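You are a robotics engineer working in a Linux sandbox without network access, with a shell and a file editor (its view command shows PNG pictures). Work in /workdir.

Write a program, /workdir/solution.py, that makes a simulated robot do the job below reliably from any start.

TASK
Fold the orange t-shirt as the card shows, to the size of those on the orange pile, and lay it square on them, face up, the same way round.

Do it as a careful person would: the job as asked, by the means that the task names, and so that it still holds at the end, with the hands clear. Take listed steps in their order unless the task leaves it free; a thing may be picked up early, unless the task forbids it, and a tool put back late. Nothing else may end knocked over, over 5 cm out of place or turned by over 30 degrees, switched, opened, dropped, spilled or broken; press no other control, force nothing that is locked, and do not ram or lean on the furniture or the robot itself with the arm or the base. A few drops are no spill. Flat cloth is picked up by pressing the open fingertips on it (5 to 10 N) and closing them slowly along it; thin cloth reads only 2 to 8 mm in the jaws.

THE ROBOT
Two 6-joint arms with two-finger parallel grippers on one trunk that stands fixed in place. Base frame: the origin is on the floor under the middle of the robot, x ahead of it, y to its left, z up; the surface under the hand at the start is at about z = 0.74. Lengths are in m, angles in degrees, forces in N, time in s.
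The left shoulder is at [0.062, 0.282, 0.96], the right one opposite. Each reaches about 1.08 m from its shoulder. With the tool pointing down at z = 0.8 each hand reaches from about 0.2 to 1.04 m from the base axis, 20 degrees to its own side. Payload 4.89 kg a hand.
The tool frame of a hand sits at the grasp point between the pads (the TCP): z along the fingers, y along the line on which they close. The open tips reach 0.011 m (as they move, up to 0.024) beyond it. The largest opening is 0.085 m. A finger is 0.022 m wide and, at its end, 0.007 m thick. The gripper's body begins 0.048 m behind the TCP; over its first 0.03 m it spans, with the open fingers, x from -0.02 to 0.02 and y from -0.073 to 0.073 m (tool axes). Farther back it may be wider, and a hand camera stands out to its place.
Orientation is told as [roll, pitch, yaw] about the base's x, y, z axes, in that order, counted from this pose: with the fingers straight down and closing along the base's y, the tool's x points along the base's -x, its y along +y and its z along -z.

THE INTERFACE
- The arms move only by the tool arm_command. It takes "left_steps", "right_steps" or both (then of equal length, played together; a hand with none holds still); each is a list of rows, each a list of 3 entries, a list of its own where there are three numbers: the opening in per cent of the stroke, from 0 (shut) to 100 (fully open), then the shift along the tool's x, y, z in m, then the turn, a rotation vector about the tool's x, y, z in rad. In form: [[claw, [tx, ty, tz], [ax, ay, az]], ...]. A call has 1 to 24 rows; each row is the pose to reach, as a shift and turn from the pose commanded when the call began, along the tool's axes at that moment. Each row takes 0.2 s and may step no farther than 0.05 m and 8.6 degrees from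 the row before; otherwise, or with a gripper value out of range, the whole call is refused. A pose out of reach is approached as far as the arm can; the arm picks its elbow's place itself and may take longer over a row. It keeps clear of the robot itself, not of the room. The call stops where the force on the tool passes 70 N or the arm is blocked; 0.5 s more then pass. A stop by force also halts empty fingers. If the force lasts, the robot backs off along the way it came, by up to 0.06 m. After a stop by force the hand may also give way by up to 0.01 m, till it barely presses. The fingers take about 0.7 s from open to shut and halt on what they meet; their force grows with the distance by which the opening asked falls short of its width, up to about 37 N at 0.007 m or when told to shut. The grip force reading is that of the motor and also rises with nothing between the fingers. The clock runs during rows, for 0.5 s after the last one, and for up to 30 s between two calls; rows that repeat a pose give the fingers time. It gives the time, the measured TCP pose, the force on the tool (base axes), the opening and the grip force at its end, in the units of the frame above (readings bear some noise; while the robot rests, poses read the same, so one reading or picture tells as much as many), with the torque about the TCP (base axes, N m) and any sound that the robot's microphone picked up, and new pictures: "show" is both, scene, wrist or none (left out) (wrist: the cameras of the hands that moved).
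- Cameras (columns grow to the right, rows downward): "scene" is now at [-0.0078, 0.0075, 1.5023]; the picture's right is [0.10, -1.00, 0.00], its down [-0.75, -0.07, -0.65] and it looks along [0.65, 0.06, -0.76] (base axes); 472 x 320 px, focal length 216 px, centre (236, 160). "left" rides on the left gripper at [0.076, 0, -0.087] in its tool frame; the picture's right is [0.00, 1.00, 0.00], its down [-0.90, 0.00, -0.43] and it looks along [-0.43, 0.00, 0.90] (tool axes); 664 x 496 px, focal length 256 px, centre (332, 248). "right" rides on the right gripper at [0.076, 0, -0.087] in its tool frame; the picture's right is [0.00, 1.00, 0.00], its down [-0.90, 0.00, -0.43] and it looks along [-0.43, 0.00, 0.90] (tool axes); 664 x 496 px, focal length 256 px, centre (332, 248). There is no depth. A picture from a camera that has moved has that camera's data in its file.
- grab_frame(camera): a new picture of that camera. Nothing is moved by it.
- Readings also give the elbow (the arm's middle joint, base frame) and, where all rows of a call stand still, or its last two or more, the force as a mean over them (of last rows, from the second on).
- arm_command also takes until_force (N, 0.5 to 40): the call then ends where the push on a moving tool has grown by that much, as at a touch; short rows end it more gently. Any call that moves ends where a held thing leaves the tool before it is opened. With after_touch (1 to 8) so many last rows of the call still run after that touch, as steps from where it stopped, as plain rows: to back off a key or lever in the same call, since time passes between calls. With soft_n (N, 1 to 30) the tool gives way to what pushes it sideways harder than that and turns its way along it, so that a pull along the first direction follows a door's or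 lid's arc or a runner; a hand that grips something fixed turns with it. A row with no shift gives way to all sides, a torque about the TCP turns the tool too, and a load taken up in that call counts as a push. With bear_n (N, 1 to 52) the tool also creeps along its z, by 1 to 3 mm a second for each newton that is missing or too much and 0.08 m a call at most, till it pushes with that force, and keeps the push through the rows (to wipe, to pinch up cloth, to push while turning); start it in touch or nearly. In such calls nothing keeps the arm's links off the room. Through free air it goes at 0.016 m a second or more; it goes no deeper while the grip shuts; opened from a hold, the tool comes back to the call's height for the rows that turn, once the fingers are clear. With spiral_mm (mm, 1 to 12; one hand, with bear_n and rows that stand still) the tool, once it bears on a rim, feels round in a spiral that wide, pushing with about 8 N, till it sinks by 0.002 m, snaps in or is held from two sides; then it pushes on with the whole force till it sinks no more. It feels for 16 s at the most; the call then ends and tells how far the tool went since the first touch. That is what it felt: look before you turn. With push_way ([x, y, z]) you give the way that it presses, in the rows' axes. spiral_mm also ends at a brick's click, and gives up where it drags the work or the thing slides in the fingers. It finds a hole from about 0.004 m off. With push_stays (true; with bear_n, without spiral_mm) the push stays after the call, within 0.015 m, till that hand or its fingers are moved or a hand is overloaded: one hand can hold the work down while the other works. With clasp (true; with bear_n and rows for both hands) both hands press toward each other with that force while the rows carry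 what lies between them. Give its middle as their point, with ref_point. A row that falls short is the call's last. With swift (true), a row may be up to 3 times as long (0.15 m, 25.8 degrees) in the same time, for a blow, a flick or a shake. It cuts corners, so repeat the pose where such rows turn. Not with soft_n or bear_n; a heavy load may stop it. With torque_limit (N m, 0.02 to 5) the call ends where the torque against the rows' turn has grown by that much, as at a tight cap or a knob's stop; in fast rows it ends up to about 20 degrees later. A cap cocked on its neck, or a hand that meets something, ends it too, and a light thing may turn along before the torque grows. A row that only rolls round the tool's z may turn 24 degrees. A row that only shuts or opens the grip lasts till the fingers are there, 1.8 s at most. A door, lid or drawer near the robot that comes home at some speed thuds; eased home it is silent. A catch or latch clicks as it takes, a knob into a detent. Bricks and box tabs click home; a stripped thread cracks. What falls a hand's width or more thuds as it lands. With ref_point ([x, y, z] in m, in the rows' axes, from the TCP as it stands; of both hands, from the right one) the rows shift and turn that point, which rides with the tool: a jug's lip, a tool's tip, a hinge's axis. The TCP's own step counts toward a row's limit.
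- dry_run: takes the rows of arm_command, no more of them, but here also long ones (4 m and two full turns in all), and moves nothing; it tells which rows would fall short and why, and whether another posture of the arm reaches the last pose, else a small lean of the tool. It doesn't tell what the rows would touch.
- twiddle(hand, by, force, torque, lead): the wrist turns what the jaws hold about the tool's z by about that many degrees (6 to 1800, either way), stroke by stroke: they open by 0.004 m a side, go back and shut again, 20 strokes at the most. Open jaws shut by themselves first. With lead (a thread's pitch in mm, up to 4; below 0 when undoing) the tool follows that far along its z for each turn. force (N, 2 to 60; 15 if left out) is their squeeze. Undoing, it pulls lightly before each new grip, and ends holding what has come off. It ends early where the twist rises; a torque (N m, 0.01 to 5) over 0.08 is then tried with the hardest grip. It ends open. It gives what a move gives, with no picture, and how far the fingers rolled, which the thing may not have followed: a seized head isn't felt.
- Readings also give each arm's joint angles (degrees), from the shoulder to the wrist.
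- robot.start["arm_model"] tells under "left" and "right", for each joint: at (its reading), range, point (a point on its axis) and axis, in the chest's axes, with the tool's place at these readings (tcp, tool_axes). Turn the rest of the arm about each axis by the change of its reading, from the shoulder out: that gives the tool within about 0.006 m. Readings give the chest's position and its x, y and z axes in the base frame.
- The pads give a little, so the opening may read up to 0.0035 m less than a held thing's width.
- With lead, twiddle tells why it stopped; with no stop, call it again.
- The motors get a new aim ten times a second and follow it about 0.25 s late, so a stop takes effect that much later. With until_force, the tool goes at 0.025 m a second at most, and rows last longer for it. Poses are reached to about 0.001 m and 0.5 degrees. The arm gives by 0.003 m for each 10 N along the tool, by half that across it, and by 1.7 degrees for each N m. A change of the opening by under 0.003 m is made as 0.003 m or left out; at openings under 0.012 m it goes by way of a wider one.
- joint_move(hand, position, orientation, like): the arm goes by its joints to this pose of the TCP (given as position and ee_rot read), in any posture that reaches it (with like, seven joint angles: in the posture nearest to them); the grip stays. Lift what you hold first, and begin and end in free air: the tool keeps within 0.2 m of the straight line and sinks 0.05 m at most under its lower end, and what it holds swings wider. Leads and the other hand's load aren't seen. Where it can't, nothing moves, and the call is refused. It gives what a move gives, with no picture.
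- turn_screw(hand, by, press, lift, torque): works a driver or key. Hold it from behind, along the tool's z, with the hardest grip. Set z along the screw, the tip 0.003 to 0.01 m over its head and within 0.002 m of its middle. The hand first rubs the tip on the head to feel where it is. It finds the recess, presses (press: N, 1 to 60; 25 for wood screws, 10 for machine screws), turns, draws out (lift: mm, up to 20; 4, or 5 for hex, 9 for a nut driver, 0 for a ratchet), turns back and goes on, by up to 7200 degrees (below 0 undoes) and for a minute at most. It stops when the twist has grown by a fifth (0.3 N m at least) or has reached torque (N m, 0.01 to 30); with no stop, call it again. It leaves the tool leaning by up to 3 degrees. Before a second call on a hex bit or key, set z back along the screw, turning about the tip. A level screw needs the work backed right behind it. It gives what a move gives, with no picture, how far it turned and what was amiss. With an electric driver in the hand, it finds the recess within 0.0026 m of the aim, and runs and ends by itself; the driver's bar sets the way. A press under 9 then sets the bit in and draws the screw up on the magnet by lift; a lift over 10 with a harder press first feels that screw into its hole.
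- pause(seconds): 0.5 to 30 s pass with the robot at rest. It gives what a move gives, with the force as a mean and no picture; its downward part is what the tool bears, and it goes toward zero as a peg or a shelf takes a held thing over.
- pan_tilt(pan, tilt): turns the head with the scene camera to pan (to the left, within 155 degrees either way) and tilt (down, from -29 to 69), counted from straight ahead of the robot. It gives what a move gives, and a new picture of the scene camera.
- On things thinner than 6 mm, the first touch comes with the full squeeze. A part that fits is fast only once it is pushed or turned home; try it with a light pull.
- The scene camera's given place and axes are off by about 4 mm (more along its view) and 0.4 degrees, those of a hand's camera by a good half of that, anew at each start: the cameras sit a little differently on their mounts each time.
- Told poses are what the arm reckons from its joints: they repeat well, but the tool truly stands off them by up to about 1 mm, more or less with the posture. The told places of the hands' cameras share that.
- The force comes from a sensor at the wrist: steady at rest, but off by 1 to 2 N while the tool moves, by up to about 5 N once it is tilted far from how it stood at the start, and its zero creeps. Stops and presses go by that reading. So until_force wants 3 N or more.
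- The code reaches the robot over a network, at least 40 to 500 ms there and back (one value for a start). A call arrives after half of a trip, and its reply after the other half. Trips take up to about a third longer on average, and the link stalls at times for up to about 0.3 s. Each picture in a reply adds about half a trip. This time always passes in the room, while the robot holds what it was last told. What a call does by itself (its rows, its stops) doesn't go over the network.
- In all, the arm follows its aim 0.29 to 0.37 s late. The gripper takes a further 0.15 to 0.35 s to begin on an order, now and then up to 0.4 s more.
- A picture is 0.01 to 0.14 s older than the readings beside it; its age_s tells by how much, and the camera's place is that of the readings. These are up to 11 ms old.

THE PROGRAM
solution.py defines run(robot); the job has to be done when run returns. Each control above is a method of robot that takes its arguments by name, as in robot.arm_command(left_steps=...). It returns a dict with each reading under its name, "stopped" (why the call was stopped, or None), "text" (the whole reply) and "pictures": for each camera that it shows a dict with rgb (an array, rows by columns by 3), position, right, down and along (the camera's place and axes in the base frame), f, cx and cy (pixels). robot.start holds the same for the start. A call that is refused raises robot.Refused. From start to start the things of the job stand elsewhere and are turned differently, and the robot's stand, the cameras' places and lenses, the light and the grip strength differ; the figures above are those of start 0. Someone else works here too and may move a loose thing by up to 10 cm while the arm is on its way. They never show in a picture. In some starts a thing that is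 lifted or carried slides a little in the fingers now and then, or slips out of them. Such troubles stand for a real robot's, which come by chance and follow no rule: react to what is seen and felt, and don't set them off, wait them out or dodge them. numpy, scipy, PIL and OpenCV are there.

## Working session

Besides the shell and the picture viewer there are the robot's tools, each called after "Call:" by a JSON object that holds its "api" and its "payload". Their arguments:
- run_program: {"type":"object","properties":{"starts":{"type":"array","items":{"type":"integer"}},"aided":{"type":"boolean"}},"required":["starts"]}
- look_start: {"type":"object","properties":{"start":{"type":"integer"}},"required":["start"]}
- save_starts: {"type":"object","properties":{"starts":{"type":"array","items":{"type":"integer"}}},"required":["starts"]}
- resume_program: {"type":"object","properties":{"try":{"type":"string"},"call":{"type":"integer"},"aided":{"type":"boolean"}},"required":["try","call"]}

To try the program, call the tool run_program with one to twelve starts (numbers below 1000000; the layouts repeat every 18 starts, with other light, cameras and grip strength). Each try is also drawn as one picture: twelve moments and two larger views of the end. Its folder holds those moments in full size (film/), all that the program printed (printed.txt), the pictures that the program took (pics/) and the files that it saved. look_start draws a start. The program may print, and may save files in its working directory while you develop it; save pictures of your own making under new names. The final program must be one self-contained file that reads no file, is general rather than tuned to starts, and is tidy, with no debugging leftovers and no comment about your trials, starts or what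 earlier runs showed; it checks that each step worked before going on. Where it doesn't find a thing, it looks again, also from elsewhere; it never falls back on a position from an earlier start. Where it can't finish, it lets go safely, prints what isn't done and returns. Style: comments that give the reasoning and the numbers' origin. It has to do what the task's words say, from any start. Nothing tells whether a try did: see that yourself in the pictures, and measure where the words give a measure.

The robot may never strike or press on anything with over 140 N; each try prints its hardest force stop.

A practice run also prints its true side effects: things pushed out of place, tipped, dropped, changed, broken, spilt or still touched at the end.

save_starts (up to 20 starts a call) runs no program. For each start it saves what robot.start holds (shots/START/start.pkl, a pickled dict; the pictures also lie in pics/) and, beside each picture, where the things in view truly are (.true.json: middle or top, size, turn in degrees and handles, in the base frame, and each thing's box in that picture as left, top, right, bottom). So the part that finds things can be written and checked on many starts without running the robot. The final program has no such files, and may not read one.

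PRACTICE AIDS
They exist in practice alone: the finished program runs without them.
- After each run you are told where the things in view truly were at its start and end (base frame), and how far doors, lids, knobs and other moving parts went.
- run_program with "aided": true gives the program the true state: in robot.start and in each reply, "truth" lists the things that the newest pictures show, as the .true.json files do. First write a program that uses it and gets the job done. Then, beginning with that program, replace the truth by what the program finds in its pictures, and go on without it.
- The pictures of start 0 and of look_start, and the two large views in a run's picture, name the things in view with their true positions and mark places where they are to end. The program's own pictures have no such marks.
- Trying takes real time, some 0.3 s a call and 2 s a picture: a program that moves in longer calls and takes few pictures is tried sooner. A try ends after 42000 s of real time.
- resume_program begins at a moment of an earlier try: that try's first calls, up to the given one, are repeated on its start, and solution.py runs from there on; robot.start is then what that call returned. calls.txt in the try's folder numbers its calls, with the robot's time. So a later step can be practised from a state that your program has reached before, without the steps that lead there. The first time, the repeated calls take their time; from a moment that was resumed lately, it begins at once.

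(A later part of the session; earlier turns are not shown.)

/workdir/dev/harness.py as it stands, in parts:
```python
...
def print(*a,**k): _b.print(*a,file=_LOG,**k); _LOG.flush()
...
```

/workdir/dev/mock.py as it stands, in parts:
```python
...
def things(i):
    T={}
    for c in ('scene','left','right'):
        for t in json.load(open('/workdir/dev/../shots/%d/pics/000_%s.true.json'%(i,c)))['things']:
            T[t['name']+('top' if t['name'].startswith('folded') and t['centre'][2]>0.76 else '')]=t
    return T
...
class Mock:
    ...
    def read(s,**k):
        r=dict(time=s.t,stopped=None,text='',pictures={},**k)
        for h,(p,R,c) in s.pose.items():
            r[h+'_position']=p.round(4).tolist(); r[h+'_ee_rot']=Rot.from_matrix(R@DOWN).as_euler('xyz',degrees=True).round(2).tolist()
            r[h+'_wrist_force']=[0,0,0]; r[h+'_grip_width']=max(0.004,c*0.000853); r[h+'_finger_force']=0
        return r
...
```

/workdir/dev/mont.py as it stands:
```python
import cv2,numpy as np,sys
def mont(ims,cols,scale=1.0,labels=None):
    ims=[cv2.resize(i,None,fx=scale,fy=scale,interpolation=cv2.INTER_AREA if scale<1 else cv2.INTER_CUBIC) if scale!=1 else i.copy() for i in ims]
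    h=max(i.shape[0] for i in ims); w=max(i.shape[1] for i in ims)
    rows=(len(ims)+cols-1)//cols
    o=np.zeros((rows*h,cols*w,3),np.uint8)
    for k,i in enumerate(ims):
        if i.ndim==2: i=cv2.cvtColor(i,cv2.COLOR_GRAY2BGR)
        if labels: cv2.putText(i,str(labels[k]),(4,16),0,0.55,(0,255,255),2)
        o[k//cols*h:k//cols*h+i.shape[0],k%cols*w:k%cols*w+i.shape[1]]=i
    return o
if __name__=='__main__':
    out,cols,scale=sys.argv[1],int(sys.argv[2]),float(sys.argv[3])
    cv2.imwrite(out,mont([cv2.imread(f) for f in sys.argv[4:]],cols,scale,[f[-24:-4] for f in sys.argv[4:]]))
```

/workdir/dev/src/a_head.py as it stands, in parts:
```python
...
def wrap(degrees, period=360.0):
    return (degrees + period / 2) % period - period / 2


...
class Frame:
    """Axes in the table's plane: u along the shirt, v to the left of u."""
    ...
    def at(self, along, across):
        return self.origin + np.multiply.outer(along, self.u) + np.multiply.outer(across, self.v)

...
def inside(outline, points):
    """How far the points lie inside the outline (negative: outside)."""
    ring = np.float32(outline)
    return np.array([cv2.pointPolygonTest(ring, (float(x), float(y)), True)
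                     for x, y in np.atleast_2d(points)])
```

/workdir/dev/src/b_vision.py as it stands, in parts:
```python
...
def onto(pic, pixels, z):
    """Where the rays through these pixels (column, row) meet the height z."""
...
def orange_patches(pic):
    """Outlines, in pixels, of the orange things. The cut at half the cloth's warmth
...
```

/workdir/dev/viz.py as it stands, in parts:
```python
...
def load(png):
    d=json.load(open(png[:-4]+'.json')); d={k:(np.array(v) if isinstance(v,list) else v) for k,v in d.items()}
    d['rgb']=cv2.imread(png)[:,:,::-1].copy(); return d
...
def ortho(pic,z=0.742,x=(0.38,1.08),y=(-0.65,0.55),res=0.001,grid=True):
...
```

Call:
{"api": "run_program", "payload": {"starts": [0,1,2,3,4,5,6,7,8,9,10,11], "aided": true}}

```text
start 0: the program ran to its end; ended at 57 s after 20 calls; force stops 0; side effects: none; picture: runs/017_start0/film.png
truly, at the start (base frame, m): orange t-shirt middle [0.636, 0.08, 0.751], its own corners (two of the hem, then the upper outer ends) [[0.534, 0.212, 0.742], [0.478, -0.074, 0.742], [0.702, -0.138, 0.741], [0.622, 0.257, 0.741]], the middle of its top edge [0.808, 0.122, 0.742], 54% lying open; folded orange t-shirt middle [0.584, -0.321, 0.771], turned -86.0 degrees; folded orange t-shirt middle [0.597, -0.325, 0.75], turned -88.0 degrees; folding card middle [0.87, -0.339, 0.842], turned -100.0 degrees; lantern stem middle [0.53, 0.616, 0.808], turned -90.0 degrees; teal lantern rib middle [0.732, 0.598, 0.81], turned -180.0 degrees
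truly, at the end (base frame, m): orange t-shirt middle [0.664, 0.088, 0.744], its own corners (two of the hem, then the upper outer ends) [[0.841, 0.336, 0.742], [0.962, 0.026, 0.742], [0.634, -0.115, 0.741], [0.499, 0.204, 0.741]], the middle of its top edge [0.459, 0.008, 0.742], 94% lying open; folded orange t-shirt middle [0.584, -0.321, 0.771], turned -86.0 degrees; folded orange t-shirt middle [0.597, -0.325, 0.75], turned -88.0 degrees; folding card middle [0.87, -0.339, 0.842], turned -100.0 degrees

start 1: the program ran to its end; ended at 53 s after 20 calls; force stops 0; side effects: none; picture: runs/017_start1/film.png
truly, at the start (base frame, m): orange t-shirt middle [0.668, -0.044, 0.751], its own corners (two of the hem, then the upper outer ends) [[0.551, 0.075, 0.742], [0.529, -0.215, 0.742], [0.758, -0.253, 0.741], [0.632, 0.13, 0.741]], the middle of its top edge [0.834, 0.018, 0.742], 54% lying open; folded orange t-shirt middle [0.623, -0.496, 0.771], turned -97.0 degrees; folded orange t-shirt middle [0.632, -0.51, 0.75], turned -99.0 degrees; folding card middle [0.879, -0.483, 0.842], turned -89.0 degrees; teal lantern rib middle [0.732, 0.448, 0.81], turned -180.0 degrees; lantern stem middle [0.53, 0.466, 0.808], turned -90.0 degrees; teal lantern rib middle [0.732, 0.486, 0.81], turned -180.0 degrees
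truly, at the end (base frame, m): orange t-shirt middle [0.67, 0.067, 0.744], its own corners (two of the hem, then the upper outer ends) [[0.847, 0.312, 0.744], [0.961, 0.006, 0.742], [0.654, -0.204, 0.745], [0.482, 0.133, 0.75]], the middle of its top edge [0.461, -0.004, 0.742], 92% lying open; folded orange t-shirt middle [0.623, -0.496, 0.771], turned -97.0 degrees; folded orange t-shirt middle [0.632, -0.51, 0.75], turned -99.0 degrees; folding card middle [0.879, -0.483, 0.842], turned -89.0 degrees

start 2: the program ran to its end; ended at 61 s after 20 calls; force stops 0; side effects: none; picture: runs/017_start2/film.png
truly, at the start (base frame, m): orange t-shirt middle [0.621, -0.095, 0.751], its own corners (two of the hem, then the upper outer ends) [[0.519, 0.038, 0.742], [0.462, -0.248, 0.742], [0.685, -0.314, 0.741], [0.607, 0.082, 0.741]], the middle of its top edge [0.793, -0.054, 0.742], 54% lying open; folded orange t-shirt middle [0.6, -0.489, 0.771], turned -88.0 degrees; folded orange t-shirt middle [0.61, -0.495, 0.75], turned -91.0 degrees; folding card middle [0.851, -0.498, 0.842], turned -87.0 degrees; lantern stem middle [0.53, 0.466, 0.808], turned -90.0 degrees; teal lantern rib middle [0.732, 0.448, 0.81], turned -180.0 degrees; teal lantern rib middle [0.732, 0.486, 0.81], turned -180.0 degrees; teal lantern rib middle [0.732, 0.524, 0.81], turned -180.0 degrees; stem holder middle [0.53, 0.524, 0.748], turned -90.0 degrees; teal lantern rib middle [0.732, 0.562, 0.81], turned -180.0 degrees
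truly, at the end (base frame, m): orange t-shirt middle [0.668, 0.053, 0.746], its own corners (two of the hem, then the upper outer ends) [[0.85, 0.285, 0.742], [0.946, 0.013, 0.745], [0.654, -0.132, 0.741], [0.525, 0.21, 0.741]], the middle of its top edge [0.465, -0.029, 0.742], 89% lying open; folded orange t-shirt middle [0.6, -0.489, 0.771], turned -88.0 degrees; folding card middle [0.851, -0.498, 0.842], turned -87.0 degrees; folded orange t-shirt middle [0.61, -0.495, 0.75], turned -91.0 degrees

start 3: the program ran to its end; ended at 58 s after 20 calls; force stops 0; side effects: none; picture: runs/017_start3/film.png
truly, at the start (base frame, m): orange t-shirt middle [0.698, 0.018, 0.751], its own corners (two of the hem, then the upper outer ends) [[0.65, 0.178, 0.742], [0.495, -0.069, 0.742], [0.68, -0.209, 0.741], [0.748, 0.188, 0.741]], the middle of its top edge [0.874, -0.005, 0.742], 54% lying open; folded orange t-shirt middle [0.584, -0.383, 0.771], turned -92.0 degrees; folded orange t-shirt middle [0.593, -0.393, 0.75], turned -94.0 degrees; lantern stem middle [0.53, 0.516, 0.808], turned -90.0 degrees; teal lantern rib middle [0.732, 0.498, 0.81], turned -180.0 degrees; teal lantern rib middle [0.732, 0.536, 0.81], turned -180.0 degrees; folding card middle [0.852, -0.467, 0.842], turned -88.0 degrees; teal lantern rib middle [0.732, 0.574, 0.81], turned -180.0 degrees; stem holder middle [0.53, 0.574, 0.748], turned -90.0 degrees
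truly, at the end (base frame, m): orange t-shirt middle [0.666, 0.078, 0.746], its own corners (two of the hem, then the upper outer ends) [[0.858, 0.268, 0.742], [0.941, 0.045, 0.742], [0.633, -0.094, 0.741], [0.444, 0.21, 0.746]], the middle of its top edge [0.46, 0.001, 0.742], 85% lying open; folded orange t-shirt middle [0.584, -0.383, 0.771], turned -92.0 degrees; folding card middle [0.852, -0.467, 0.842], turned -88.0 degrees; folded orange t-shirt middle [0.593, -0.393, 0.75], turned -94.0 degrees

start 4: the program ran to its end; ended at 52 s after 20 calls; force stops 0; side effects: none; picture: runs/017_start4/film.png
truly, at the start (base frame, m): orange t-shirt middle [0.691, -0.023, 0.751], its own corners (two of the hem, then the upper outer ends) [[0.613, 0.125, 0.742], [0.509, -0.147, 0.742], [0.718, -0.249, 0.741], [0.707, 0.154, 0.741]], the middle of its top edge [0.868, -0.011, 0.742], 54% lying open; teal lantern rib middle [0.732, 0.498, 0.81], turned -180.0 degrees; teal lantern rib middle [0.732, 0.536, 0.81], turned -180.0 degrees; folded orange t-shirt middle [0.623, -0.459, 0.771], turned -78.0 degrees; teal lantern rib middle [0.732, 0.574, 0.81], turned -180.0 degrees; folded orange t-shirt middle [0.637, -0.458, 0.75], turned -81.0 degrees; folding card middle [0.895, -0.405, 0.842], turned -91.0 degrees; teal lantern rib middle [0.732, 0.612, 0.81], turned -180.0 degrees; lantern stem middle [0.53, 0.516, 0.808], turned -90.0 degrees; rib rack middle [0.735, 0.574, 0.75], turned -90.0 degrees; teal lantern rib middle [0.732, 0.65, 0.81], turned -180.0 degrees; stem holder middle [0.53, 0.574, 0.748], turned -90.0 degrees
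truly, at the end (base frame, m): orange t-shirt middle [0.669, 0.086, 0.747], its own corners (two of the hem, then the upper outer ends) [[0.858, 0.282, 0.742], [0.942, 0.035, 0.742], [0.637, -0.076, 0.741], [0.523, 0.236, 0.741]], the middle of its top edge [0.467, 0.005, 0.742], 79% lying open; folded orange t-shirt middle [0.623, -0.459, 0.771], turned -78.0 degrees; folded orange t-shirt middle [0.637, -0.458, 0.75], turned -81.0 degrees; folding card middle [0.895, -0.405, 0.842], turned -91.0 degrees

start 5: the program crashed; ended at 34 s after 12 calls; force stops 0; side effects: camp tee is still touched; picture: runs/017_start5/film.png
truly, at the start (base frame, m): orange t-shirt middle [0.666, 0.007, 0.751], its own corners (two of the hem, then the upper outer ends) [[0.588, 0.155, 0.742], [0.483, -0.116, 0.742], [0.691, -0.219, 0.741], [0.682, 0.184, 0.741]], the middle of its top edge [0.842, 0.018, 0.742], 54% lying open; teal lantern rib middle [0.732, 0.498, 0.81], turned -180.0 degrees; teal lantern rib middle [0.732, 0.536, 0.81], turned -180.0 degrees; folded orange t-shirt middle [0.589, -0.372, 0.771], turned -91.0 degrees; folded orange t-shirt middle [0.598, -0.381, 0.75], turned -94.0 degrees; teal lantern rib middle [0.732, 0.574, 0.81], turned -180.0 degrees; lantern stem middle [0.53, 0.516, 0.808], turned -90.0 degrees; teal lantern rib middle [0.732, 0.612, 0.81], turned -180.0 degrees; rib rack middle [0.735, 0.574, 0.75], turned -90.0 degrees; teal lantern rib middle [0.732, 0.65, 0.81], turned -180.0 degrees; stem holder middle [0.53, 0.574, 0.748], turned -90.0 degrees; folding card middle [0.856, -0.459, 0.842], turned -86.0 degrees
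truly, at the end (base frame, m): orange t-shirt middle [0.594, 0.039, 0.745], its own corners (two of the hem, then the upper outer ends) [[0.833, 0.215, 0.742], [0.827, -0.145, 0.745], [0.471, -0.216, 0.769], [0.464, 0.302, 0.762]], the middle of its top edge [0.563, 0.041, 0.746], 79% lying open; teal lantern rib middle [0.732, 0.498, 0.81], turned -180.0 degrees; folded orange t-shirt middle [0.589, -0.372, 0.771], turned -91.0 degrees; folded orange t-shirt middle [0.598, -0.381, 0.75], turned -94.0 degrees; folding card middle [0.856, -0.459, 0.842], turned -86.0 degrees; teal lantern rib middle [0.732, 0.536, 0.81], turned -180.0 degrees; teal lantern rib middle [0.732, 0.574, 0.81], turned -180.0 degrees; rib rack middle [0.735, 0.574, 0.75], turned -90.0 degrees
Traceback (most recent call last):
  File "solution.py", line 496, in run
    g=job.spread(g,**kw); look()
  File "solution.py", line 426, in spread
    if not self.pinch(grips):
           ~~~~~~~~~~^^^^^^^
  File "solution.py", line 380, in pinch
    arms.go({hand: [(tips_at(point, axes, 0.05), axes, opening), (tips_at(point, axes, 0.005),)]
    ~~~~~~~^^^^^^^^^^^^^^^^^^^^^^^^^^^^^^^^^^^^^^^^^^^^^^^^^^^^^^^^^^^^^^^^^^^^^^^^^^^^^^^^^^^^^
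  File "solution.py", line 318, in go
    raise Trouble("a hand was stopped on its way or could not reach")
<run_path>.Trouble: a hand was stopped on its way or could not reach

start 6: the program ran to its end; ended at 57 s after 20 calls; force stops 0; side effects: none; picture: runs/017_start6/film.png
truly, at the start (base frame, m): orange t-shirt middle [0.657, 0.009, 0.751], its own corners (two of the hem, then the upper outer ends) [[0.533, 0.12, 0.742], [0.53, -0.171, 0.742], [0.761, -0.194, 0.741], [0.611, 0.18, 0.741]], the middle of its top edge [0.819, 0.081, 0.742], 54% lying open; folded orange t-shirt middle [0.587, -0.451, 0.771], turned -93.0 degrees; folded orange t-shirt middle [0.596, -0.462, 0.75], turned -96.0 degrees; lantern stem middle [0.53, 0.516, 0.808], turned -90.0 degrees; folding card middle [0.848, -0.395, 0.842], turned -89.0 degrees; teal lantern rib middle [0.732, 0.498, 0.81], turned -180.0 degrees; teal lantern rib middle [0.732, 0.536, 0.81], turned -180.0 degrees; stem holder middle [0.53, 0.574, 0.748], turned -90.0 degrees
truly, at the end (base frame, m): orange t-shirt middle [0.661, 0.079, 0.744], its own corners (two of the hem, then the upper outer ends) [[0.843, 0.325, 0.742], [0.952, 0.024, 0.742], [0.626, -0.12, 0.741], [0.451, 0.282, 0.748]], the middle of its top edge [0.457, -0.001, 0.742], 97% lying open; folded orange t-shirt middle [0.587, -0.451, 0.771], turned -93.0 degrees; folding card middle [0.848, -0.395, 0.842], turned -89.0 degrees; folded orange t-shirt middle [0.596, -0.462, 0.75], turned -96.0 degrees

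start 7: the program ran to its end; ended at 54 s after 20 calls; force stops 0; side effects: none; picture: runs/017_start7/film.png
truly, at the start (base frame, m): orange t-shirt middle [0.634, -0.062, 0.751], its own corners (two of the hem, then the upper outer ends) [[0.531, 0.069, 0.742], [0.478, -0.218, 0.742], [0.702, -0.28, 0.741], [0.618, 0.115, 0.741]], the middle of its top edge [0.806, -0.018, 0.742], 54% lying open; folded orange t-shirt middle [0.628, -0.55, 0.771], turned -90.0 degrees; folded orange t-shirt middle [0.637, -0.558, 0.75], turned -93.0 degrees; lantern stem middle [0.53, 0.416, 0.808], turned -90.0 degrees; teal lantern rib middle [0.732, 0.398, 0.81], turned -180.0 degrees
truly, at the end (base frame, m): orange t-shirt middle [0.66, 0.014, 0.744], its own corners (two of the hem, then the upper outer ends) [[0.822, 0.243, 0.742], [0.925, -0.032, 0.742], [0.611, -0.174, 0.741], [0.442, 0.141, 0.742]], the middle of its top edge [0.458, -0.068, 0.742], 93% lying open; folded orange t-shirt middle [0.628, -0.55, 0.771], turned -90.0 degrees; folding card middle [0.875, -0.481, 0.842], turned -89.0 degrees; folded orange t-shirt middle [0.637, -0.558, 0.75], turned -93.0 degrees

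start 8: the program ran to its end; ended at 51 s after 19 calls; force stops 0; side effects: none; picture: runs/017_start8/film.png
truly, at the start (base frame, m): orange t-shirt middle [0.682, 0.01, 0.751], its own corners (two of the hem, then the upper outer ends) [[0.602, 0.157, 0.742], [0.502, -0.117, 0.742], [0.712, -0.215, 0.741], [0.696, 0.187, 0.741]], the middle of its top edge [0.859, 0.025, 0.742], 54% lying open; folded orange t-shirt middle [0.589, -0.38, 0.771], turned -92.0 degrees; folding card middle [0.847, -0.446, 0.842], turned -90.0 degrees; folded orange t-shirt middle [0.598, -0.389, 0.75], turned -94.0 degrees; lantern stem middle [0.53, 0.516, 0.808], turned -90.0 degrees; teal lantern rib middle [0.732, 0.498, 0.81], turned -180.0 degrees
truly, at the end (base frame, m): orange t-shirt middle [0.658, 0.078, 0.744], its own corners (two of the hem, then the upper outer ends) [[0.835, 0.328, 0.742], [0.956, 0.014, 0.742], [0.626, -0.114, 0.741], [0.485, 0.227, 0.784]], the middle of its top edge [0.451, -0.001, 0.742], 94% lying open; folded orange t-shirt middle [0.589, -0.38, 0.771], turned -92.0 degrees; folding card middle [0.847, -0.446, 0.842], turned -90.0 degrees; folded orange t-shirt middle [0.598, -0.389, 0.75], turned -94.0 degrees

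start 9: the program crashed; ended at 21 s after 7 calls; force stops 0; side effects: camp tee is still touched; picture: runs/017_start9/film.png
truly, at the start (base frame, m): orange t-shirt middle [0.682, 0.113, 0.751], its own corners (two of the hem, then the upper outer ends) [[0.553, 0.219, 0.742], [0.563, -0.072, 0.742], [0.795, -0.085, 0.741], [0.628, 0.282, 0.741]], the middle of its top edge [0.84, 0.193, 0.742], 54% lying open; teal lantern rib middle [0.732, 0.598, 0.81], turned -180.0 degrees; folded orange t-shirt middle [0.596, -0.308, 0.771], turned -91.0 degrees; lantern stem middle [0.53, 0.616, 0.808], turned -90.0 degrees; teal lantern rib middle [0.732, 0.636, 0.81], turned -180.0 degrees; folded orange t-shirt middle [0.605, -0.318, 0.75], turned -94.0 degrees; folding card middle [0.863, -0.253, 0.842], turned -86.0 degrees; teal lantern rib middle [0.732, 0.674, 0.81], turned -180.0 degrees; teal lantern rib middle [0.732, 0.712, 0.81], turned -180.0 degrees; rib rack middle [0.735, 0.674, 0.75], turned -90.0 degrees; stem holder middle [0.53, 0.674, 0.748], turned -90.0 degrees; teal lantern rib middle [0.732, 0.75, 0.81], turned -180.0 degrees
truly, at the end (base frame, m): orange t-shirt middle [0.617, 0.093, 0.754], its own corners (two of the hem, then the upper outer ends) [[0.842, 0.262, 0.742], [0.829, -0.093, 0.742], [0.518, -0.137, 0.818], [0.53, 0.338, 0.825]], the middle of its top edge [0.592, 0.095, 0.746], 73% lying open; folded orange t-shirt middle [0.596, -0.308, 0.771], turned -91.0 degrees; folded orange t-shirt middle [0.605, -0.318, 0.75], turned -94.0 degrees; lantern stem middle [0.53, 0.616, 0.808], turned -90.0 degrees; stem holder middle [0.53, 0.674, 0.748], turned -90.0 degrees; teal lantern rib middle [0.732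, 0.598, 0.81], turned -180.0 degrees; teal lantern rib middle [0.732, 0.636, 0.81], turned -180.0 degrees; folding card middle [0.863, -0.253, 0.842], turned -86.0 degrees; teal lantern rib middle [0.732, 0.674, 0.81], turned -180.0 degrees; rib rack middle [0.735, 0.674, 0.75], turned -90.0 degrees; teal lantern rib middle [0.732, 0.712, 0.81], turned -180.0 degrees
Traceback (most recent call last):
  File "solution.py", line 491, in run
    g=job.face_down(shirt)
  File "solution.py", line 409, in face_down
    arms.go({hand: [holding(hand, 0.52, hang - 0.02, 68), holding(hand, held[0] + 0.14, 0.15, 62),
    ~~~~~~~^^^^^^^^^^^^^^^^^^^^^^^^^^^^^^^^^^^^^^^^^^^^^^^^^^^^^^^^^^^^^^^^^^^^^^^^^^^^^^^^^^^^^^^
  File "solution.py", line 318, in go
    raise Trouble("a hand was stopped on its way or could not reach")
<run_path>.Trouble: a hand was stopped on its way or could not reach

start 10: the program ran to its end; ended at 56 s after 20 calls; force stops 0; side effects: none; picture: runs/017_start10/film.png
truly, at the start (base frame, m): orange t-shirt middle [0.637, -0.089, 0.751], its own corners (two of the hem, then the upper outer ends) [[0.542, 0.049, 0.742], [0.47, -0.234, 0.742], [0.69, -0.31, 0.741], [0.632, 0.089, 0.741]], the middle of its top edge [0.811, -0.056, 0.742], 54% lying open; folded orange t-shirt middle [0.579, -0.465, 0.771], turned -90.0 degrees; folded orange t-shirt middle [0.589, -0.473, 0.75], turned -93.0 degrees; lantern stem middle [0.53, 0.466, 0.808], turned -90.0 degrees; teal lantern rib middle [0.732, 0.448, 0.81], turned -180.0 degrees; teal lantern rib middle [0.732, 0.486, 0.81], turned -180.0 degrees; folding card middle [0.875, -0.462, 0.842], turned -89.0 degrees
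truly, at the end (base frame, m): orange t-shirt middle [0.659, 0.066, 0.744], its own corners (two of the hem, then the upper outer ends) [[0.835, 0.316, 0.742], [0.955, -0.002, 0.75], [0.632, -0.224, 0.748], [0.439, 0.213, 0.744]], the middle of its top edge [0.453, -0.011, 0.742], 97% lying open; folded orange t-shirt middle [0.579, -0.465, 0.771], turned -90.0 degrees; folded orange t-shirt middle [0.589, -0.473, 0.75], turned -93.0 degrees; folding card middle [0.875, -0.462, 0.842], turned -89.0 degrees

start 11: the program ran to its end; ended at 47 s after 20 calls; force stops 0; side effects: none; picture: runs/017_start11/film.png
truly, at the start (base frame, m): orange t-shirt middle [0.686, 0.032, 0.751], its own corners (two of the hem, then the upper outer ends) [[0.609, 0.18, 0.742], [0.503, -0.091, 0.742], [0.711, -0.194, 0.741], [0.703, 0.209, 0.741]], the middle of its top edge [0.862, 0.043, 0.742], 54% lying open; folded orange t-shirt middle [0.628, -0.371, 0.771], turned -87.0 degrees; folded orange t-shirt middle [0.639, -0.377, 0.75], turned -89.0 degrees; folding card middle [0.887, -0.436, 0.842], turned -89.0 degrees; teal lantern rib middle [0.732, 0.498, 0.81], turned -180.0 degrees; lantern stem middle [0.53, 0.516, 0.808], turned -90.0 degrees; teal lantern rib middle [0.732, 0.536, 0.81], turned -180.0 degrees
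truly, at the end (base frame, m): orange t-shirt middle [0.664, 0.075, 0.745], its own corners (two of the hem, then the upper outer ends) [[0.843, 0.299, 0.744], [0.942, 0.027, 0.741], [0.659, -0.141, 0.741], [0.529, 0.2, 0.741]], the middle of its top edge [0.46, -0.006, 0.742], 90% lying open; folded orange t-shirt middle [0.628, -0.371, 0.771], turned -87.0 degrees; folded orange t-shirt middle [0.639, -0.377, 0.75], turned -89.0 degrees; folding card middle [0.887, -0.436, 0.842], turned -89.0 degrees
```

```bash
cd /workdir/dev; python sh2.py '017*' o1: 6 0.45; for s in 5 9; do cut -c1-420 ../runs/017_start$s/log.txt | grep -v truth | tail -6; done
```

```text
21
      >> None ["left hand out of reach, approached as far as the arm can: row 18 (row 18: the arm would meet the robot's body; short by 0.012 m and 1.0 degrees)"]
#8 t24.3 real 364 n1  | l [0.466, 0.2698, 0.8056] [-19.9, -52.2, 25.1] F[1.5, 1.0, 1.5] w0.0343 g0 | r [0.4567, -0.1944, 0.7978] [19.8, -51.3, -24.4] F[-0.4, 0.5, -2.2] w0.0335 g0
#9 t26.1 real 378 n4  | l [0.4701, 0.27, 0.8999] [-8.6, -29.6, 17.5] F[0.2, 0.5, 0.0] w0.0343 g0 | r [0.4609, -0.1945, 0.8924] [8.7, -29.1, -17.0] F[-0.4, 1.1, -0.9] w0.0335 g0
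#10 t29.3 real 382 n11  | l [0.6652, 0.1304, 1.2183] [0.0, -3.7, 0.3] F[-0.2, 0.1, -0.3] w0.0850 g0 | r [0.6597, -0.4007, 1.0978] [0.1, 0.1, 0.0] F[-0.3, -0.1, -0.3] w0.0850 g0
(0.23, {'across': 0.12}) aim [0.3369 0.0381] 0.0 fit [0.3625 0.0389] -0.7347094211625128 [0.0021 0.0757]
#12 t33.6 real 394 n12  | l [0.8338, 0.1538, 0.7795] [0.1, -0.6, -0.6] F[0.0, 0.1, 0.3] w0.0359 g0 | r [0.8205, -0.086, 0.7682] [0.0, 0.0, -0.4] F[0.3, -0.2, 0.4] w0.0355 g0
#1 t2.9 real 3 n10  | l [0.6603, 0.1298, 1.2099] [0.1, -3.1, 0.1] F[0.0, -0.5, -0.2] w0.0852 g0 | r [0.66, -0.4004, 1.1005] [0.0, 0.0, 0.0] F[0.3, 0.5, -0.3] w0.0852 g0
#4 t6.8 real 17 n12  | l [0.6378, 0.2678, 0.7689] [0.2, 0.0, 78.4] F[-0.3, -0.5, -0.5] w0.0360 g0 | r [0.7862, -0.061, 0.7694] [-0.2, 0.1, -29.7] F[0.0, 0.2, -0.4] w0.0360 g0
#5 t12.7 real 140 n2 {'bear_n': 7} | l [0.6382, 0.2675, 0.7665] [0.0, 0.0, 78.4] F[-1.4, 0.1, 6.8] w0.0044 g9 | r [0.7866, -0.061, 0.7663] [-0.1, -0.1, -29.8] F[0.8, 0.0, 6.3] w0.0044 g8
#6 t17.2 real 218 n19  | l [0.8423, 0.3316, 1.154] [-32.4, -63.5, 35.2] F[-2.0, 0.2, -0.4] w0.0040 g7 | r [0.8425, -0.1335, 1.153] [32.6, -63.4, -35.7] F[0.1, 0.9, -0.1] w0.0044 g7
#7 t21.1 real 284 n18  | l [0.5014, 0.3334, 0.8291] [-21.6, -54.3, 26.0] F[-1.2, 0.5, -0.2] w0.0040 g8 | r [0.4856, -0.1315, 0.8167] [21.5, -53.3, -26.3] F[0.8, 1.2, 0.1] w0.0044 g7
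      >> None ["left hand out of reach, approached as far as the arm can: row 16 (row 16: the arm would meet the robot's body; short by 0.02 m and 1.0 degrees)"]
```

View /workdir/dev/out/a.png

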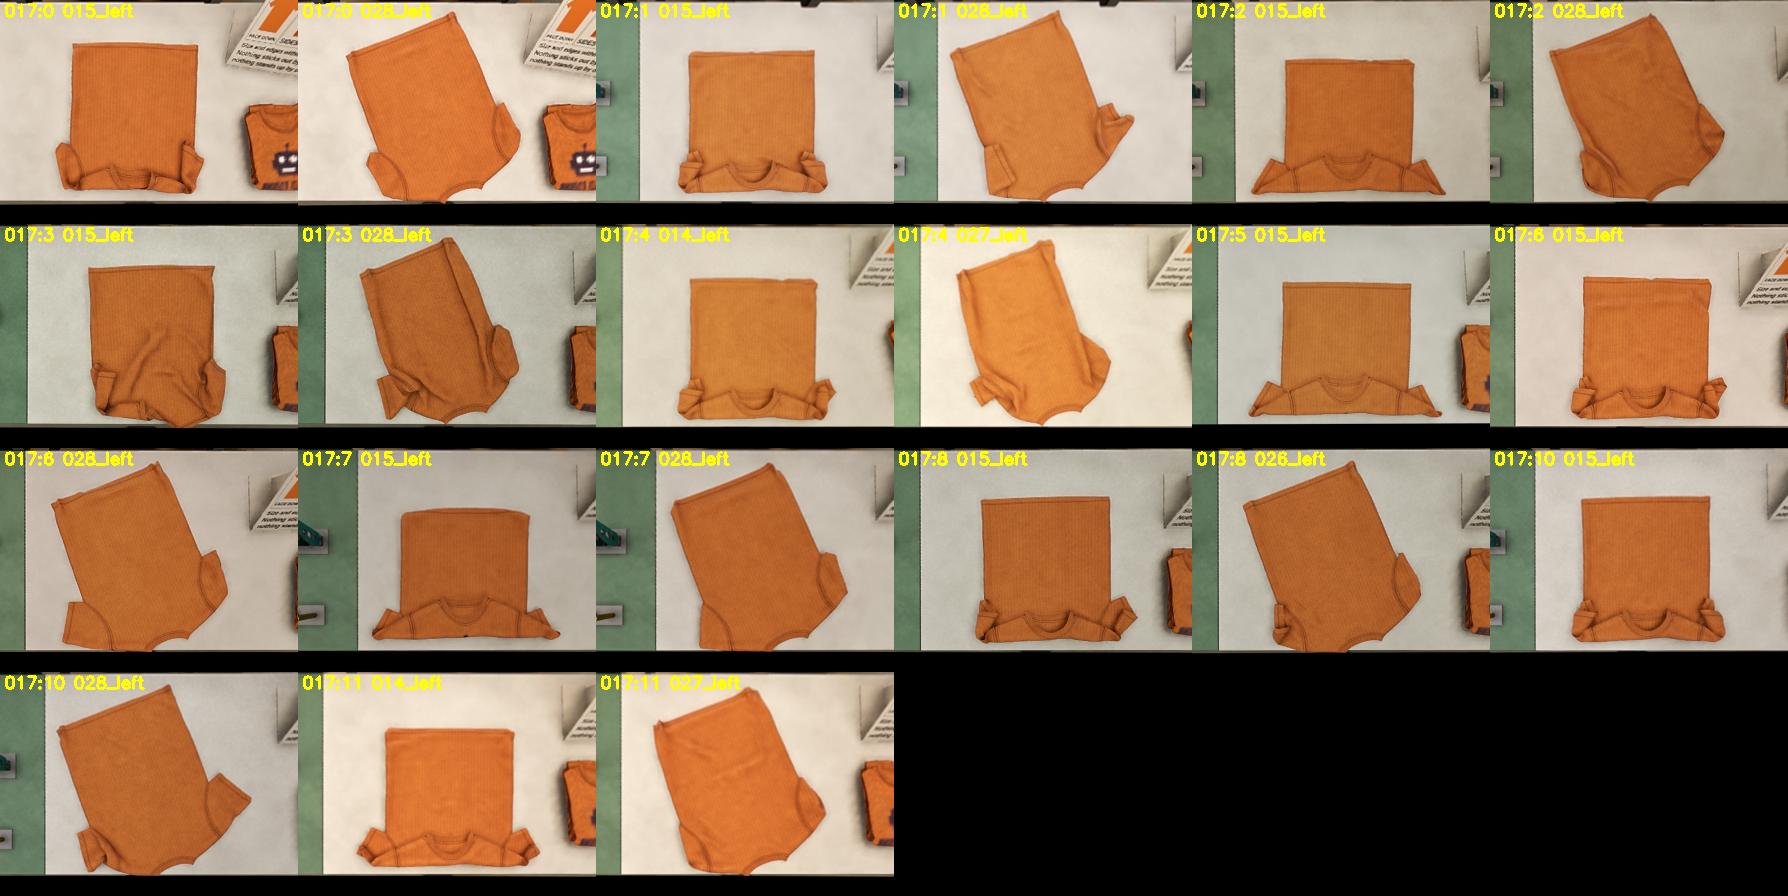

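View /workdir/runs/017_start10/film.png

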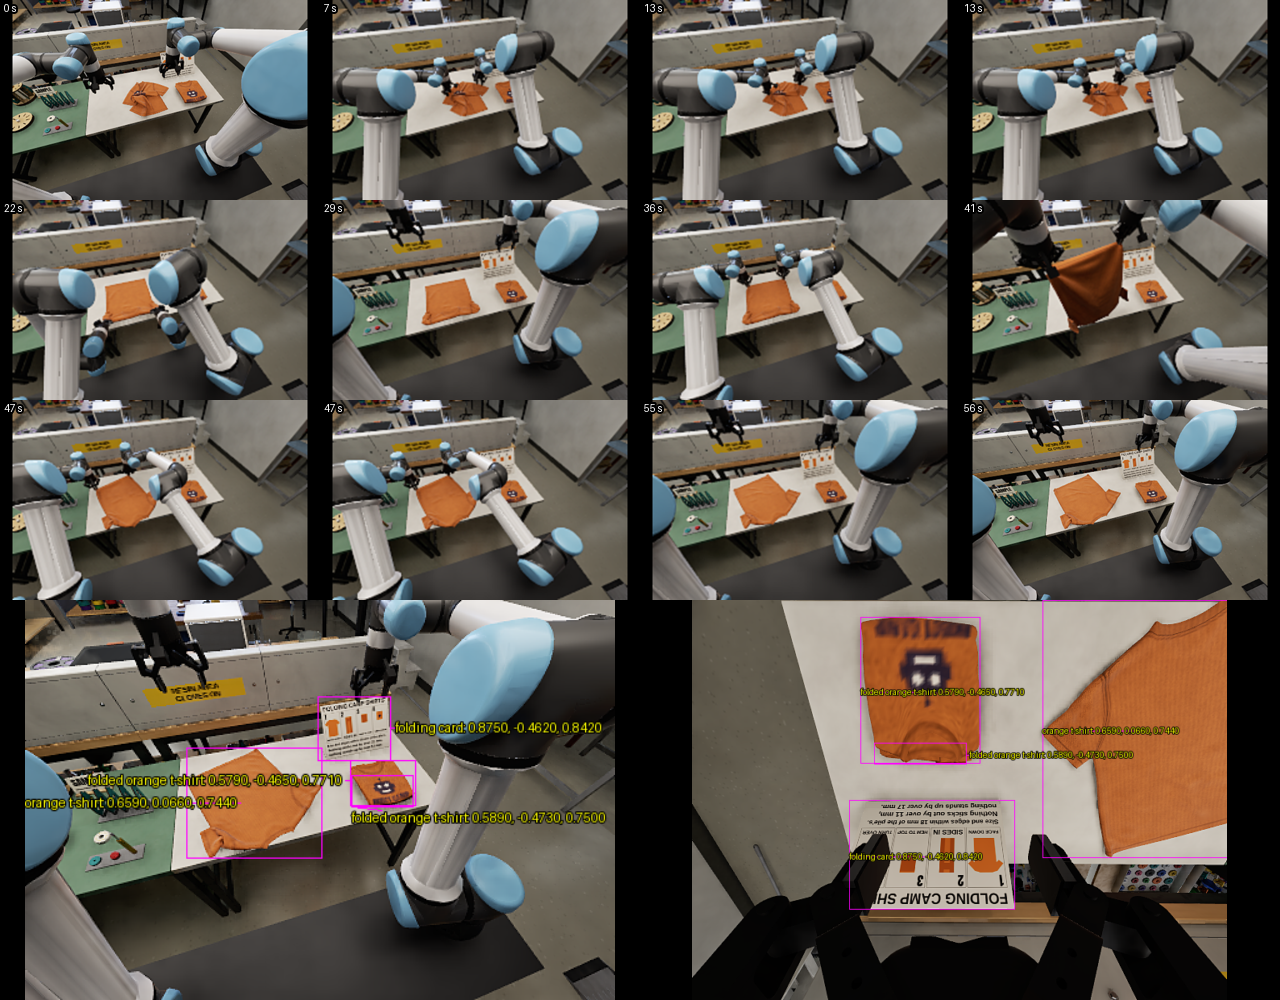

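```bash
cd /workdir/dev; cut -c1-250 ../runs/017_start10/log.txt | grep -v truth | tail -10; ls ../runs/017_start10/film
```

```text
(0.16, {'across': 0.16, 'slack': 0.008}) aim [0.3779 0.03  ] 0.0 fit [0.3893 0.0238] 0.9548716314085558 [0.0012 0.0445]
#12 t32.9 real 361 n11  | l [0.8456, 0.1925, 0.7674] [0.2, 0.1, 1.1] F[0.9, 1.1, 0.9] w0.0361 g0 | r [0.8514, -0.1288, 0.7679] [-0.1, -0.1, 1.0] F[0.3, -0.3, 0.0] w0.0357 g0
#13 t36.0 real 410 n2 {'bear_n': 7} | l [0.8458, 0.1911, 0.7664] [0.0, -0.1, 1.0] F[0.4, -2.6, 7.0] w0.0034 g30 | r [0.8515, -0.1282, 0.7659] [0.1, -0.3, 1.0] F[-0.1, 2.0, 7.6] w0.0023 g31
#14 t41.3 real 473 n22  | l [0.3705, 0.1102, 1.2666] [0.0, -29.7, 20.8] F[0.1, 0.5, -1.3] w0.0034 g30 | r [0.4789, -0.1723, 1.2675] [0.0, -29.7, 21.0] F[0.0, -0.3, -0.2] w0.0023 g31
#15 t47.1 real 533 n24  | l [0.8137, 0.2812, 0.7865] [0.2, 0.3, 21.2] F[0.2, -0.6, 0.0] w0.0034 g31 | r [0.9174, -0.0047, 0.7877] [0.0, -11.7, 21.1] F[-0.3, 0.0, 0.9] w0.0023 g31
#16 t48.4 real 548 n1  | l [0.8371, 0.2901, 0.775] [0.2, 0.3, 21.2] F[0.4, -0.9, 0.5] w0.0034 g31 | r [0.9385, 0.003, 0.7768] [-0.2, -17.6, 21.0] F[-0.4, 0.1, 0.8] w0.0023 g31
#17 t50.1 real 562 n1  | l [0.8372, 0.2908, 0.7752] [0.2, 0.3, 21.2] F[0.0, 0.0, 0.1] w0.0334 g0 | r [0.9385, 0.0031, 0.7769] [-0.2, -17.6, 21.0] F[0.1, -0.6, 0.9] w0.0346 g0
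#18 t51.5 real 564 n2  | l [0.8368, 0.2909, 0.8252] [0.2, 0.3, 21.2] F[-0.2, 0.6, 0.4] w0.0334 g0 | r [0.9385, 0.0033, 0.8262] [-0.2, -17.6, 21.0] F[0.7, 0.0, 0.3] w0.0346 g0
#19 t55.4 real 569 n15  | l [0.6618, 0.1306, 1.2091] [0.0, -2.7, 0.0] F[-0.3, 0.8, -0.2] w0.0847 g0 | r [0.6613, -0.3989, 1.1009] [0.0, 0.2, 0.1] F[0.5, -0.3, 0.7] w0.0851 g0
(0.16, {'across': 0.16, 'slack': 0.008}) aim [ 0.462 -0.017] 21.0 fit [ 0.4578 -0.0155] 20.931168086174985 [0.0021 0.016 ]
00_0s.png
01_7s.png
02_13s.png
03_13s.png
04_22s.png
05_29s.png
06_36s.png
07_41s.png
08_47s.png
09_47s.png
10_55s.png
11_56s.png
```

```bash
cd /workdir/dev; cat caps.py ik2.py; sed -n 1,60p ../runs/017_start10/calls.txt | cut -c1-150 | head -30
```

```text
import numpy as np
from base import rot,about,tip
def caps(hand,p,R):
    s=1 if hand=='left' else -1
    B=np.array([0.06,0.42*s,0.96]); z=R[:,2]; p=np.array(p,float)
    w=p-0.2423*z; d=w-B
    r=np.hypot(d[0],d[1]); a=np.arctan2(d[1],d[0])+s*np.arcsin(0.134/r)
    f=np.array([np.cos(a),np.sin(a),0]); l=np.array([-np.sin(a),np.cos(a),0]); inn=-s*l
    ax5=np.cross(z,l); n=np.linalg.norm(ax5); ax5/=n
    w4=w-0.1*ax5; e=w4-B
    u,v=e@f,e[2]; D=np.hypot(u,v); Z=np.array([0,0,1.])
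    c=(0.425**2+D*D-0.392**2)/(2*0.425*D); t=np.arctan2(v,u)+np.arccos(np.clip(c,-1,1))
    el=B+0.425*(np.cos(t)*f+np.sin(t)*Z); w3=B+u*f+v*Z
    C={'upper':(B+0.138*inn,el+0.138*inn,0.052),'elbow':(el+0.027*inn,el+0.147*inn,0.058),'fore':(el+0.007*inn,w3+0.007*inn,0.04),
       'w1':(w3-0.013*inn,w4,0.042),'w2':(w4-0.01*ax5,w+0.01*ax5,0.042),'w3':(w-0.02*z,p-0.085*z,0.042),
       'jaw':(p-0.05*z-0.035*R[:,1],p-0.05*z+0.035*R[:,1],0.025),'fing':(p-0.05*z,p+0.012*z,0.018),'cam':(p-0.10*z,p-0.10*z+0.075*R[:,0],0.025)}
    return C,D,np.degrees(np.arcsin(min(1,n)))
T=np.linspace(0,1,14)[:,None]
def gap(CA,CB):
    best=(9,None)
    for ka,(a0,a1,ra) in CA.items():
        P=a0+(a1-a0)*T
        for kb,(b0,b1,rb) in CB.items():
            d=b1-b0; t=np.clip((P-b0)@d/(d@d),0,1)
            g=np.linalg.norm(P-b0-t[:,None]*d,axis=1).min()-ra-rb
            if g<best[0]: best=(g,ka+'-'+kb)
    return best
def low(C):
    return min([(min(a[2],b[2])-r-0.74,k) for k,(a,b,r) in C.items() if k!='fing']+[(9,'-')])
if __name__=='__main__':
    L=caps('left',[0.8963,0.0837,0.8099],rot(-27.1,-33.1,15.5)); R=caps('right',[0.5876,0.0826,0.8846],rot(-23.4,-28.7,11.4))
    print(gap(L[0],R[0]),L[1:],R[1:])
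    L=caps('left',[0.8964, 0.0849, 0.8409],rot(-27.1,-33.1,15.5)); R=caps('right',[0.5878, 0.0826, 0.8922],rot(-23.4,-28.7,11.4))
    print(gap(L[0],R[0]),L[1:],R[1:])
    for phi in (0,10,20,28):
      u=np.array([np.cos(np.radians(phi)),np.sin(np.radians(phi))]); v=np.array([-u[1],u[0]])
      for edge in (0.295,0.495):
        a=np.array([0.47,min(edge-0.03-0.475*u[1]-0.177*v[1],edge-0.02-0.14*u[1]-0.27*v[1])])
        if edge>0.4: a[1]=-0.19+0.05-(0.14*u[1]-0.27*v[1])
        for s in (-1,1):
          out=[]
          for pn,pf,rn,rf in ((0,0,0,0),(-15,-20,0,0),(-15,-20,30,30),(-25,-25,0,0)):
            g=[];Ds=[]
            for t in np.linspace(0,1,9):
                Cs={}
                for h,x,y0,p,roll in (('right',0.15,0.24,pn,rn),('left',0.445,0.155,pf,rf)):
                    r=y0-0.105; y=0.105+r*np.cos(np.pi*t); z=0.8*r*np.sin(np.pi*t)
                    R=about((0,0,1),phi)@about((1,0,0),s*roll*t)@rot(0,p,0)
                    Cs[h]=caps(h,tip(a+x*u+s*y*v,R,z),R)
                g.append(gap(Cs['left'][0],Cs['right'][0])); Ds.append(max(Cs['left'][1],Cs['right'][1]))
            out.append('%.3f %-11s D%.2f'%(*min(g),max(Ds)))
          print(phi,'a_y %.2f'%a[1],'%2d'%s,' | '.join(out))
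import numpy as np,pickle
from base import rot,about,tip
from caps import caps,gap,low
from scipy.spatial.transform import Rotation as Rot
M=pickle.load(open('/workdir/shots/0/start.pkl','rb'))['arm_model']
IDX=[0,1,3,4,5,6]
def fk(hand,q):
    m=M[hand]; R=np.eye(3); t=np.zeros(3)
    for k,i in enumerate(IDX):
        Ri=about(m['axis'][i],q[k]-m['at'][i]); p=np.array(m['point'][i])
        t=t+R@(p-Ri@p); R=R@Ri
    return R@np.array(m['tcp'])+t+(0,0,0.96), R@np.array(m['tool_axes']).T
def joints(hand,p,R):
    s=1 if hand=='left' else -1
    B=np.array([0.06,0.42*s,0.96]); z=R[:,2]; p=np.array(p,float)
    w=p-0.2423*z; d=w-B
    r=np.hypot(d[0],d[1]); a=np.arctan2(d[1],d[0])+s*np.arcsin(min(1,0.134/r))
    f=np.array([np.cos(a),np.sin(a),0]); l=np.array([-np.sin(a),np.cos(a),0])
    ax5=np.cross(z,l); n=np.linalg.norm(ax5); ax5/=n
    e=w-0.1*ax5-B; u,v=e@f,e[2]; D=np.hypot(u,v)
    t=np.arctan2(v,u)+np.arccos(np.clip((0.425**2+D*D-0.392**2)/(2*0.425*D),-1,1))
    q2=90-np.degrees(t); q3=180-np.degrees(np.arccos(np.clip((0.425**2+0.392**2-D*D)/(2*0.425*0.392),-1,1)))
    q4=q2+q3+np.degrees(np.arctan2(ax5[2],ax5@f))
    q5=90+s*np.degrees(np.arcsin(z@l))
    y0=np.cross(ax5,z)
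    q6=s*np.degrees(np.arctan2(-R[:,0]@y0,-R[:,0]@ax5))
    return np.array([-s*np.degrees(a),q2,q3,q4,q5,q6]),D
def check(L=None,R=None):
    out=''
    C={}
    for h,g in (('left',L),('right',R)):
        if g is None: continue
        q,D=joints(h,*g[:2]); C[h]=caps(h,*g[:2])[0]
        out+='%s %s D%.2f low %.3f %-5s| '%(h[0],np.round(q).astype(int),D,*low({k:v for k,v in C[h].items() if max(v[0][0],v[1][0])+v[2]>0.435}))
    if len(C)==2: out+='gap %.3f %s'%gap(C['left'],C['right'])
    return out
if __name__=='__main__':
    for h,p,R in (('left',[0.5333,0.2716,0.8128],rot(-35.4,-65.3,38.2)),('right',[0.53,-0.0129,0.808],rot(34.7,-64.9,-37.3)),('left',[0.75,0.18,0.77],rot(0,0,55)),('right',[0.75,0.18,0.77],rot(10,-20,55))):
        q,D=joints(h,p,R); P,RR=fk(h,q); print(h,q.round(),P-p,np.degrees(Rot.from_matrix(RR.T@R).as_rotvec()).round(1))
1 2.5 s arm_command
2 2.8 s grab_frame
3 3.3 s grab_frame
4 6.7 s arm_command
5 12.8 s arm_command
6 17.6 s arm_command
7 22.3 s arm_command
8 24.0 s arm_command
9 25.8 s arm_command
10 29.0 s arm_command
11 29.3 s grab_frame
12 32.9 s arm_command
13 36.0 s arm_command
14 41.3 s arm_command
15 47.1 s arm_command
16 48.4 s arm_command
17 50.1 s arm_command
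18 51.5 s arm_command
19 55.4 s arm_command
20 55.7 s grab_frame
```

```bash
cd /workdir/dev; cat > p9.py <<'E'
import glob,json,re
from viz import *
from mont import mont
from mock import things
exec(open('src/a_head.py').read()+open('src/b_vision.py').read())
ims=[]
for i in range(18):
    fs=sorted(glob.glob('/workdir/runs/012_start%d/pics/*_right.png'%i)+glob.glob('/workdir/runs/013_start%d/pics/*_right.png'%i)+glob.glob('/workdir/runs/017_start%d/pics/*_right.png'%i))
    fs=[f for f in fs if '/000_' not in f]
    if not fs: continue
    p=load(fs[-1]); t=things(i)['folded orange t-shirttop']; card=things(i).get('folding card')
    out=''
    for z in (0.765,0.772,0.778):
        os_=[onto(p,q,z) for q in orange_patches(p)]
        o=[o for o in os_ if inside(o,t['centre'][:2])[0]>0][0]
        (cx,cy),(w,h),a=cv2.minAreaRect(np.float32(o)); 
        if abs(wrap(a,180))>45: w,h=h,w
        out+=' | %.0f %.0f  %.0fx%.0f %.1f'%((cx-t['centre'][0])*1e3,(cy-t['centre'][1])*1e3,w*1e3,h*1e3,wrap(a-t['yaw'],90))
    print(i,t['centre'],t['yaw'],t.get('size'),out, card and (card['centre'],card['yaw'],card.get('size')))
    c=t['centre']; im=ortho(p,z=0.778,x=(c[0]-0.16,c[0]+0.34),y=(c[1]-0.16,c[1]+0.16),res=0.001,grid=False)
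    f=Frame(c[:2],t['yaw']+90); P=f.at(np.array([.122,.122,-.122,-.122]),np.array([.1075,-.1075,-.1075,.1075]))
    cv2.polylines(im,[np.int32(np.c_[(c[1]+0.16-P[:,1])*1000,(c[0]+0.34-P[:,0])*1000])],True,(0,255,0),1); ims.append(im)
cv2.imwrite('out/a.png',mont(ims[:5],5,1.0))
E
python p9.py
```

```text
0 [0.584, -0.321, 0.771] -86.0 [0.215, 0.244, 0.021]  | -1 0  238x218 -0.3 | -1 -1  234x214 -0.3 | -1 -2  231x211 -0.3 ([0.87, -0.339, 0.842], -100.0, [0.32, 0.158, 0.205])
1 [0.623, -0.496, 0.771] -97.0 [0.215, 0.244, 0.021]  | 0 -2  237x213 0.4 | -0 -1  233x210 0.4 | -1 1  229x207 0.4 ([0.879, -0.483, 0.842], -89.0, [0.32, 0.158, 0.205])
2 [0.6, -0.489, 0.771] -88.0 [0.215, 0.244, 0.021]  | 2 -1  239x215 -0.6 | 2 0  235x212 -0.6 | 1 2  231x208 -0.6 ([0.851, -0.498, 0.842], -87.0, [0.32, 0.158, 0.205])
3 [0.584, -0.383, 0.771] -92.0 [0.215, 0.244, 0.021]  | -0 0  234x213 -0.8 | -0 0  230x209 -0.8 | -0 -0  227x206 -0.8 ([0.852, -0.467, 0.842], -88.0, [0.32, 0.158, 0.205])
4 [0.623, -0.459, 0.771] -78.0 [0.215, 0.244, 0.021]  | -0 -3  240x216 -0.6 | -1 -2  236x212 -0.6 | -1 -1  233x209 -0.6 ([0.895, -0.405, 0.842], -91.0, [0.32, 0.158, 0.205])
5 [0.589, -0.372, 0.771] -91.0 [0.215, 0.244, 0.021]  | -1 -1  236x214 -1.2 | -1 -2  232x211 -1.2 | -1 -2  229x208 -1.2 ([0.856, -0.459, 0.842], -86.0, [0.32, 0.158, 0.205])
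6 [0.587, -0.451, 0.771] -93.0 [0.215, 0.244, 0.021]  | -0 -1  240x216 -0.5 | -0 0  236x212 -0.5 | -0 1  233x209 -0.5 ([0.848, -0.395, 0.842], -89.0, [0.32, 0.158, 0.205])
7 [0.628, -0.55, 0.771] -90.0 [0.215, 0.244, 0.021]  | 1 -1  239x216 -0.3 | 0 2  235x213 -0.3 | -0 4  231x210 -0.3 None
8 [0.589, -0.38, 0.771] -92.0 [0.215, 0.244, 0.021]  | 2 1  236x214 -0.5 | 2 0  232x210 -0.5 | 2 0  229x207 -0.5 ([0.847, -0.446, 0.842], -90.0, [0.32, 0.158, 0.205])
9 [0.596, -0.308, 0.771] -91.0 [0.215, 0.244, 0.021]  | -2 -4  236x215 -1.0 | -2 -5  232x212 -1.0 | -2 -6  229x208 -1.0 ([0.863, -0.253, 0.842], -86.0, [0.32, 0.158, 0.205])
10 [0.579, -0.465, 0.771] -90.0 [0.215, 0.244, 0.021]  | 3 -2  237x213 -1.0 | 3 -1  233x210 -1.0 | 3 0  230x207 -1.0 ([0.875, -0.462, 0.842], -89.0, [0.32, 0.158, 0.205])
11 [0.628, -0.371, 0.771] -87.0 [0.215, 0.244, 0.021]  | 0 -3  236x214 0.3 | -1 -3  233x211 0.3 | -1 -4  229x208 0.3 ([0.887, -0.436, 0.842], -89.0, [0.32, 0.158, 0.205])
12 [0.587, -0.39, 0.771] -91.0 [0.215, 0.244, 0.021]  | -2 2  240x217 -0.2 | -2 2  236x213 -0.2 | -2 1  233x210 -0.2 ([0.856, -0.401, 0.842], -90.0, [0.32, 0.158, 0.205])
14 [0.592, -0.451, 0.771] -94.0 [0.215, 0.244, 0.021]  | -2 -0  239x214 -0.4 | -2 1  235x211 -0.4 | -2 1  231x208 -0.4 ([0.857, -0.464, 0.842], -88.0, [0.32, 0.158, 0.205])
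17 [0.599, -0.322, 0.771] -83.0 [0.215, 0.244, 0.021]  | -3 -4  236x216 0.1 | -3 -5  232x212 0.1 | -4 -6  228x209 0.1 ([0.868, -0.286, 0.842], -87.0, [0.32, 0.158, 0.205])
```

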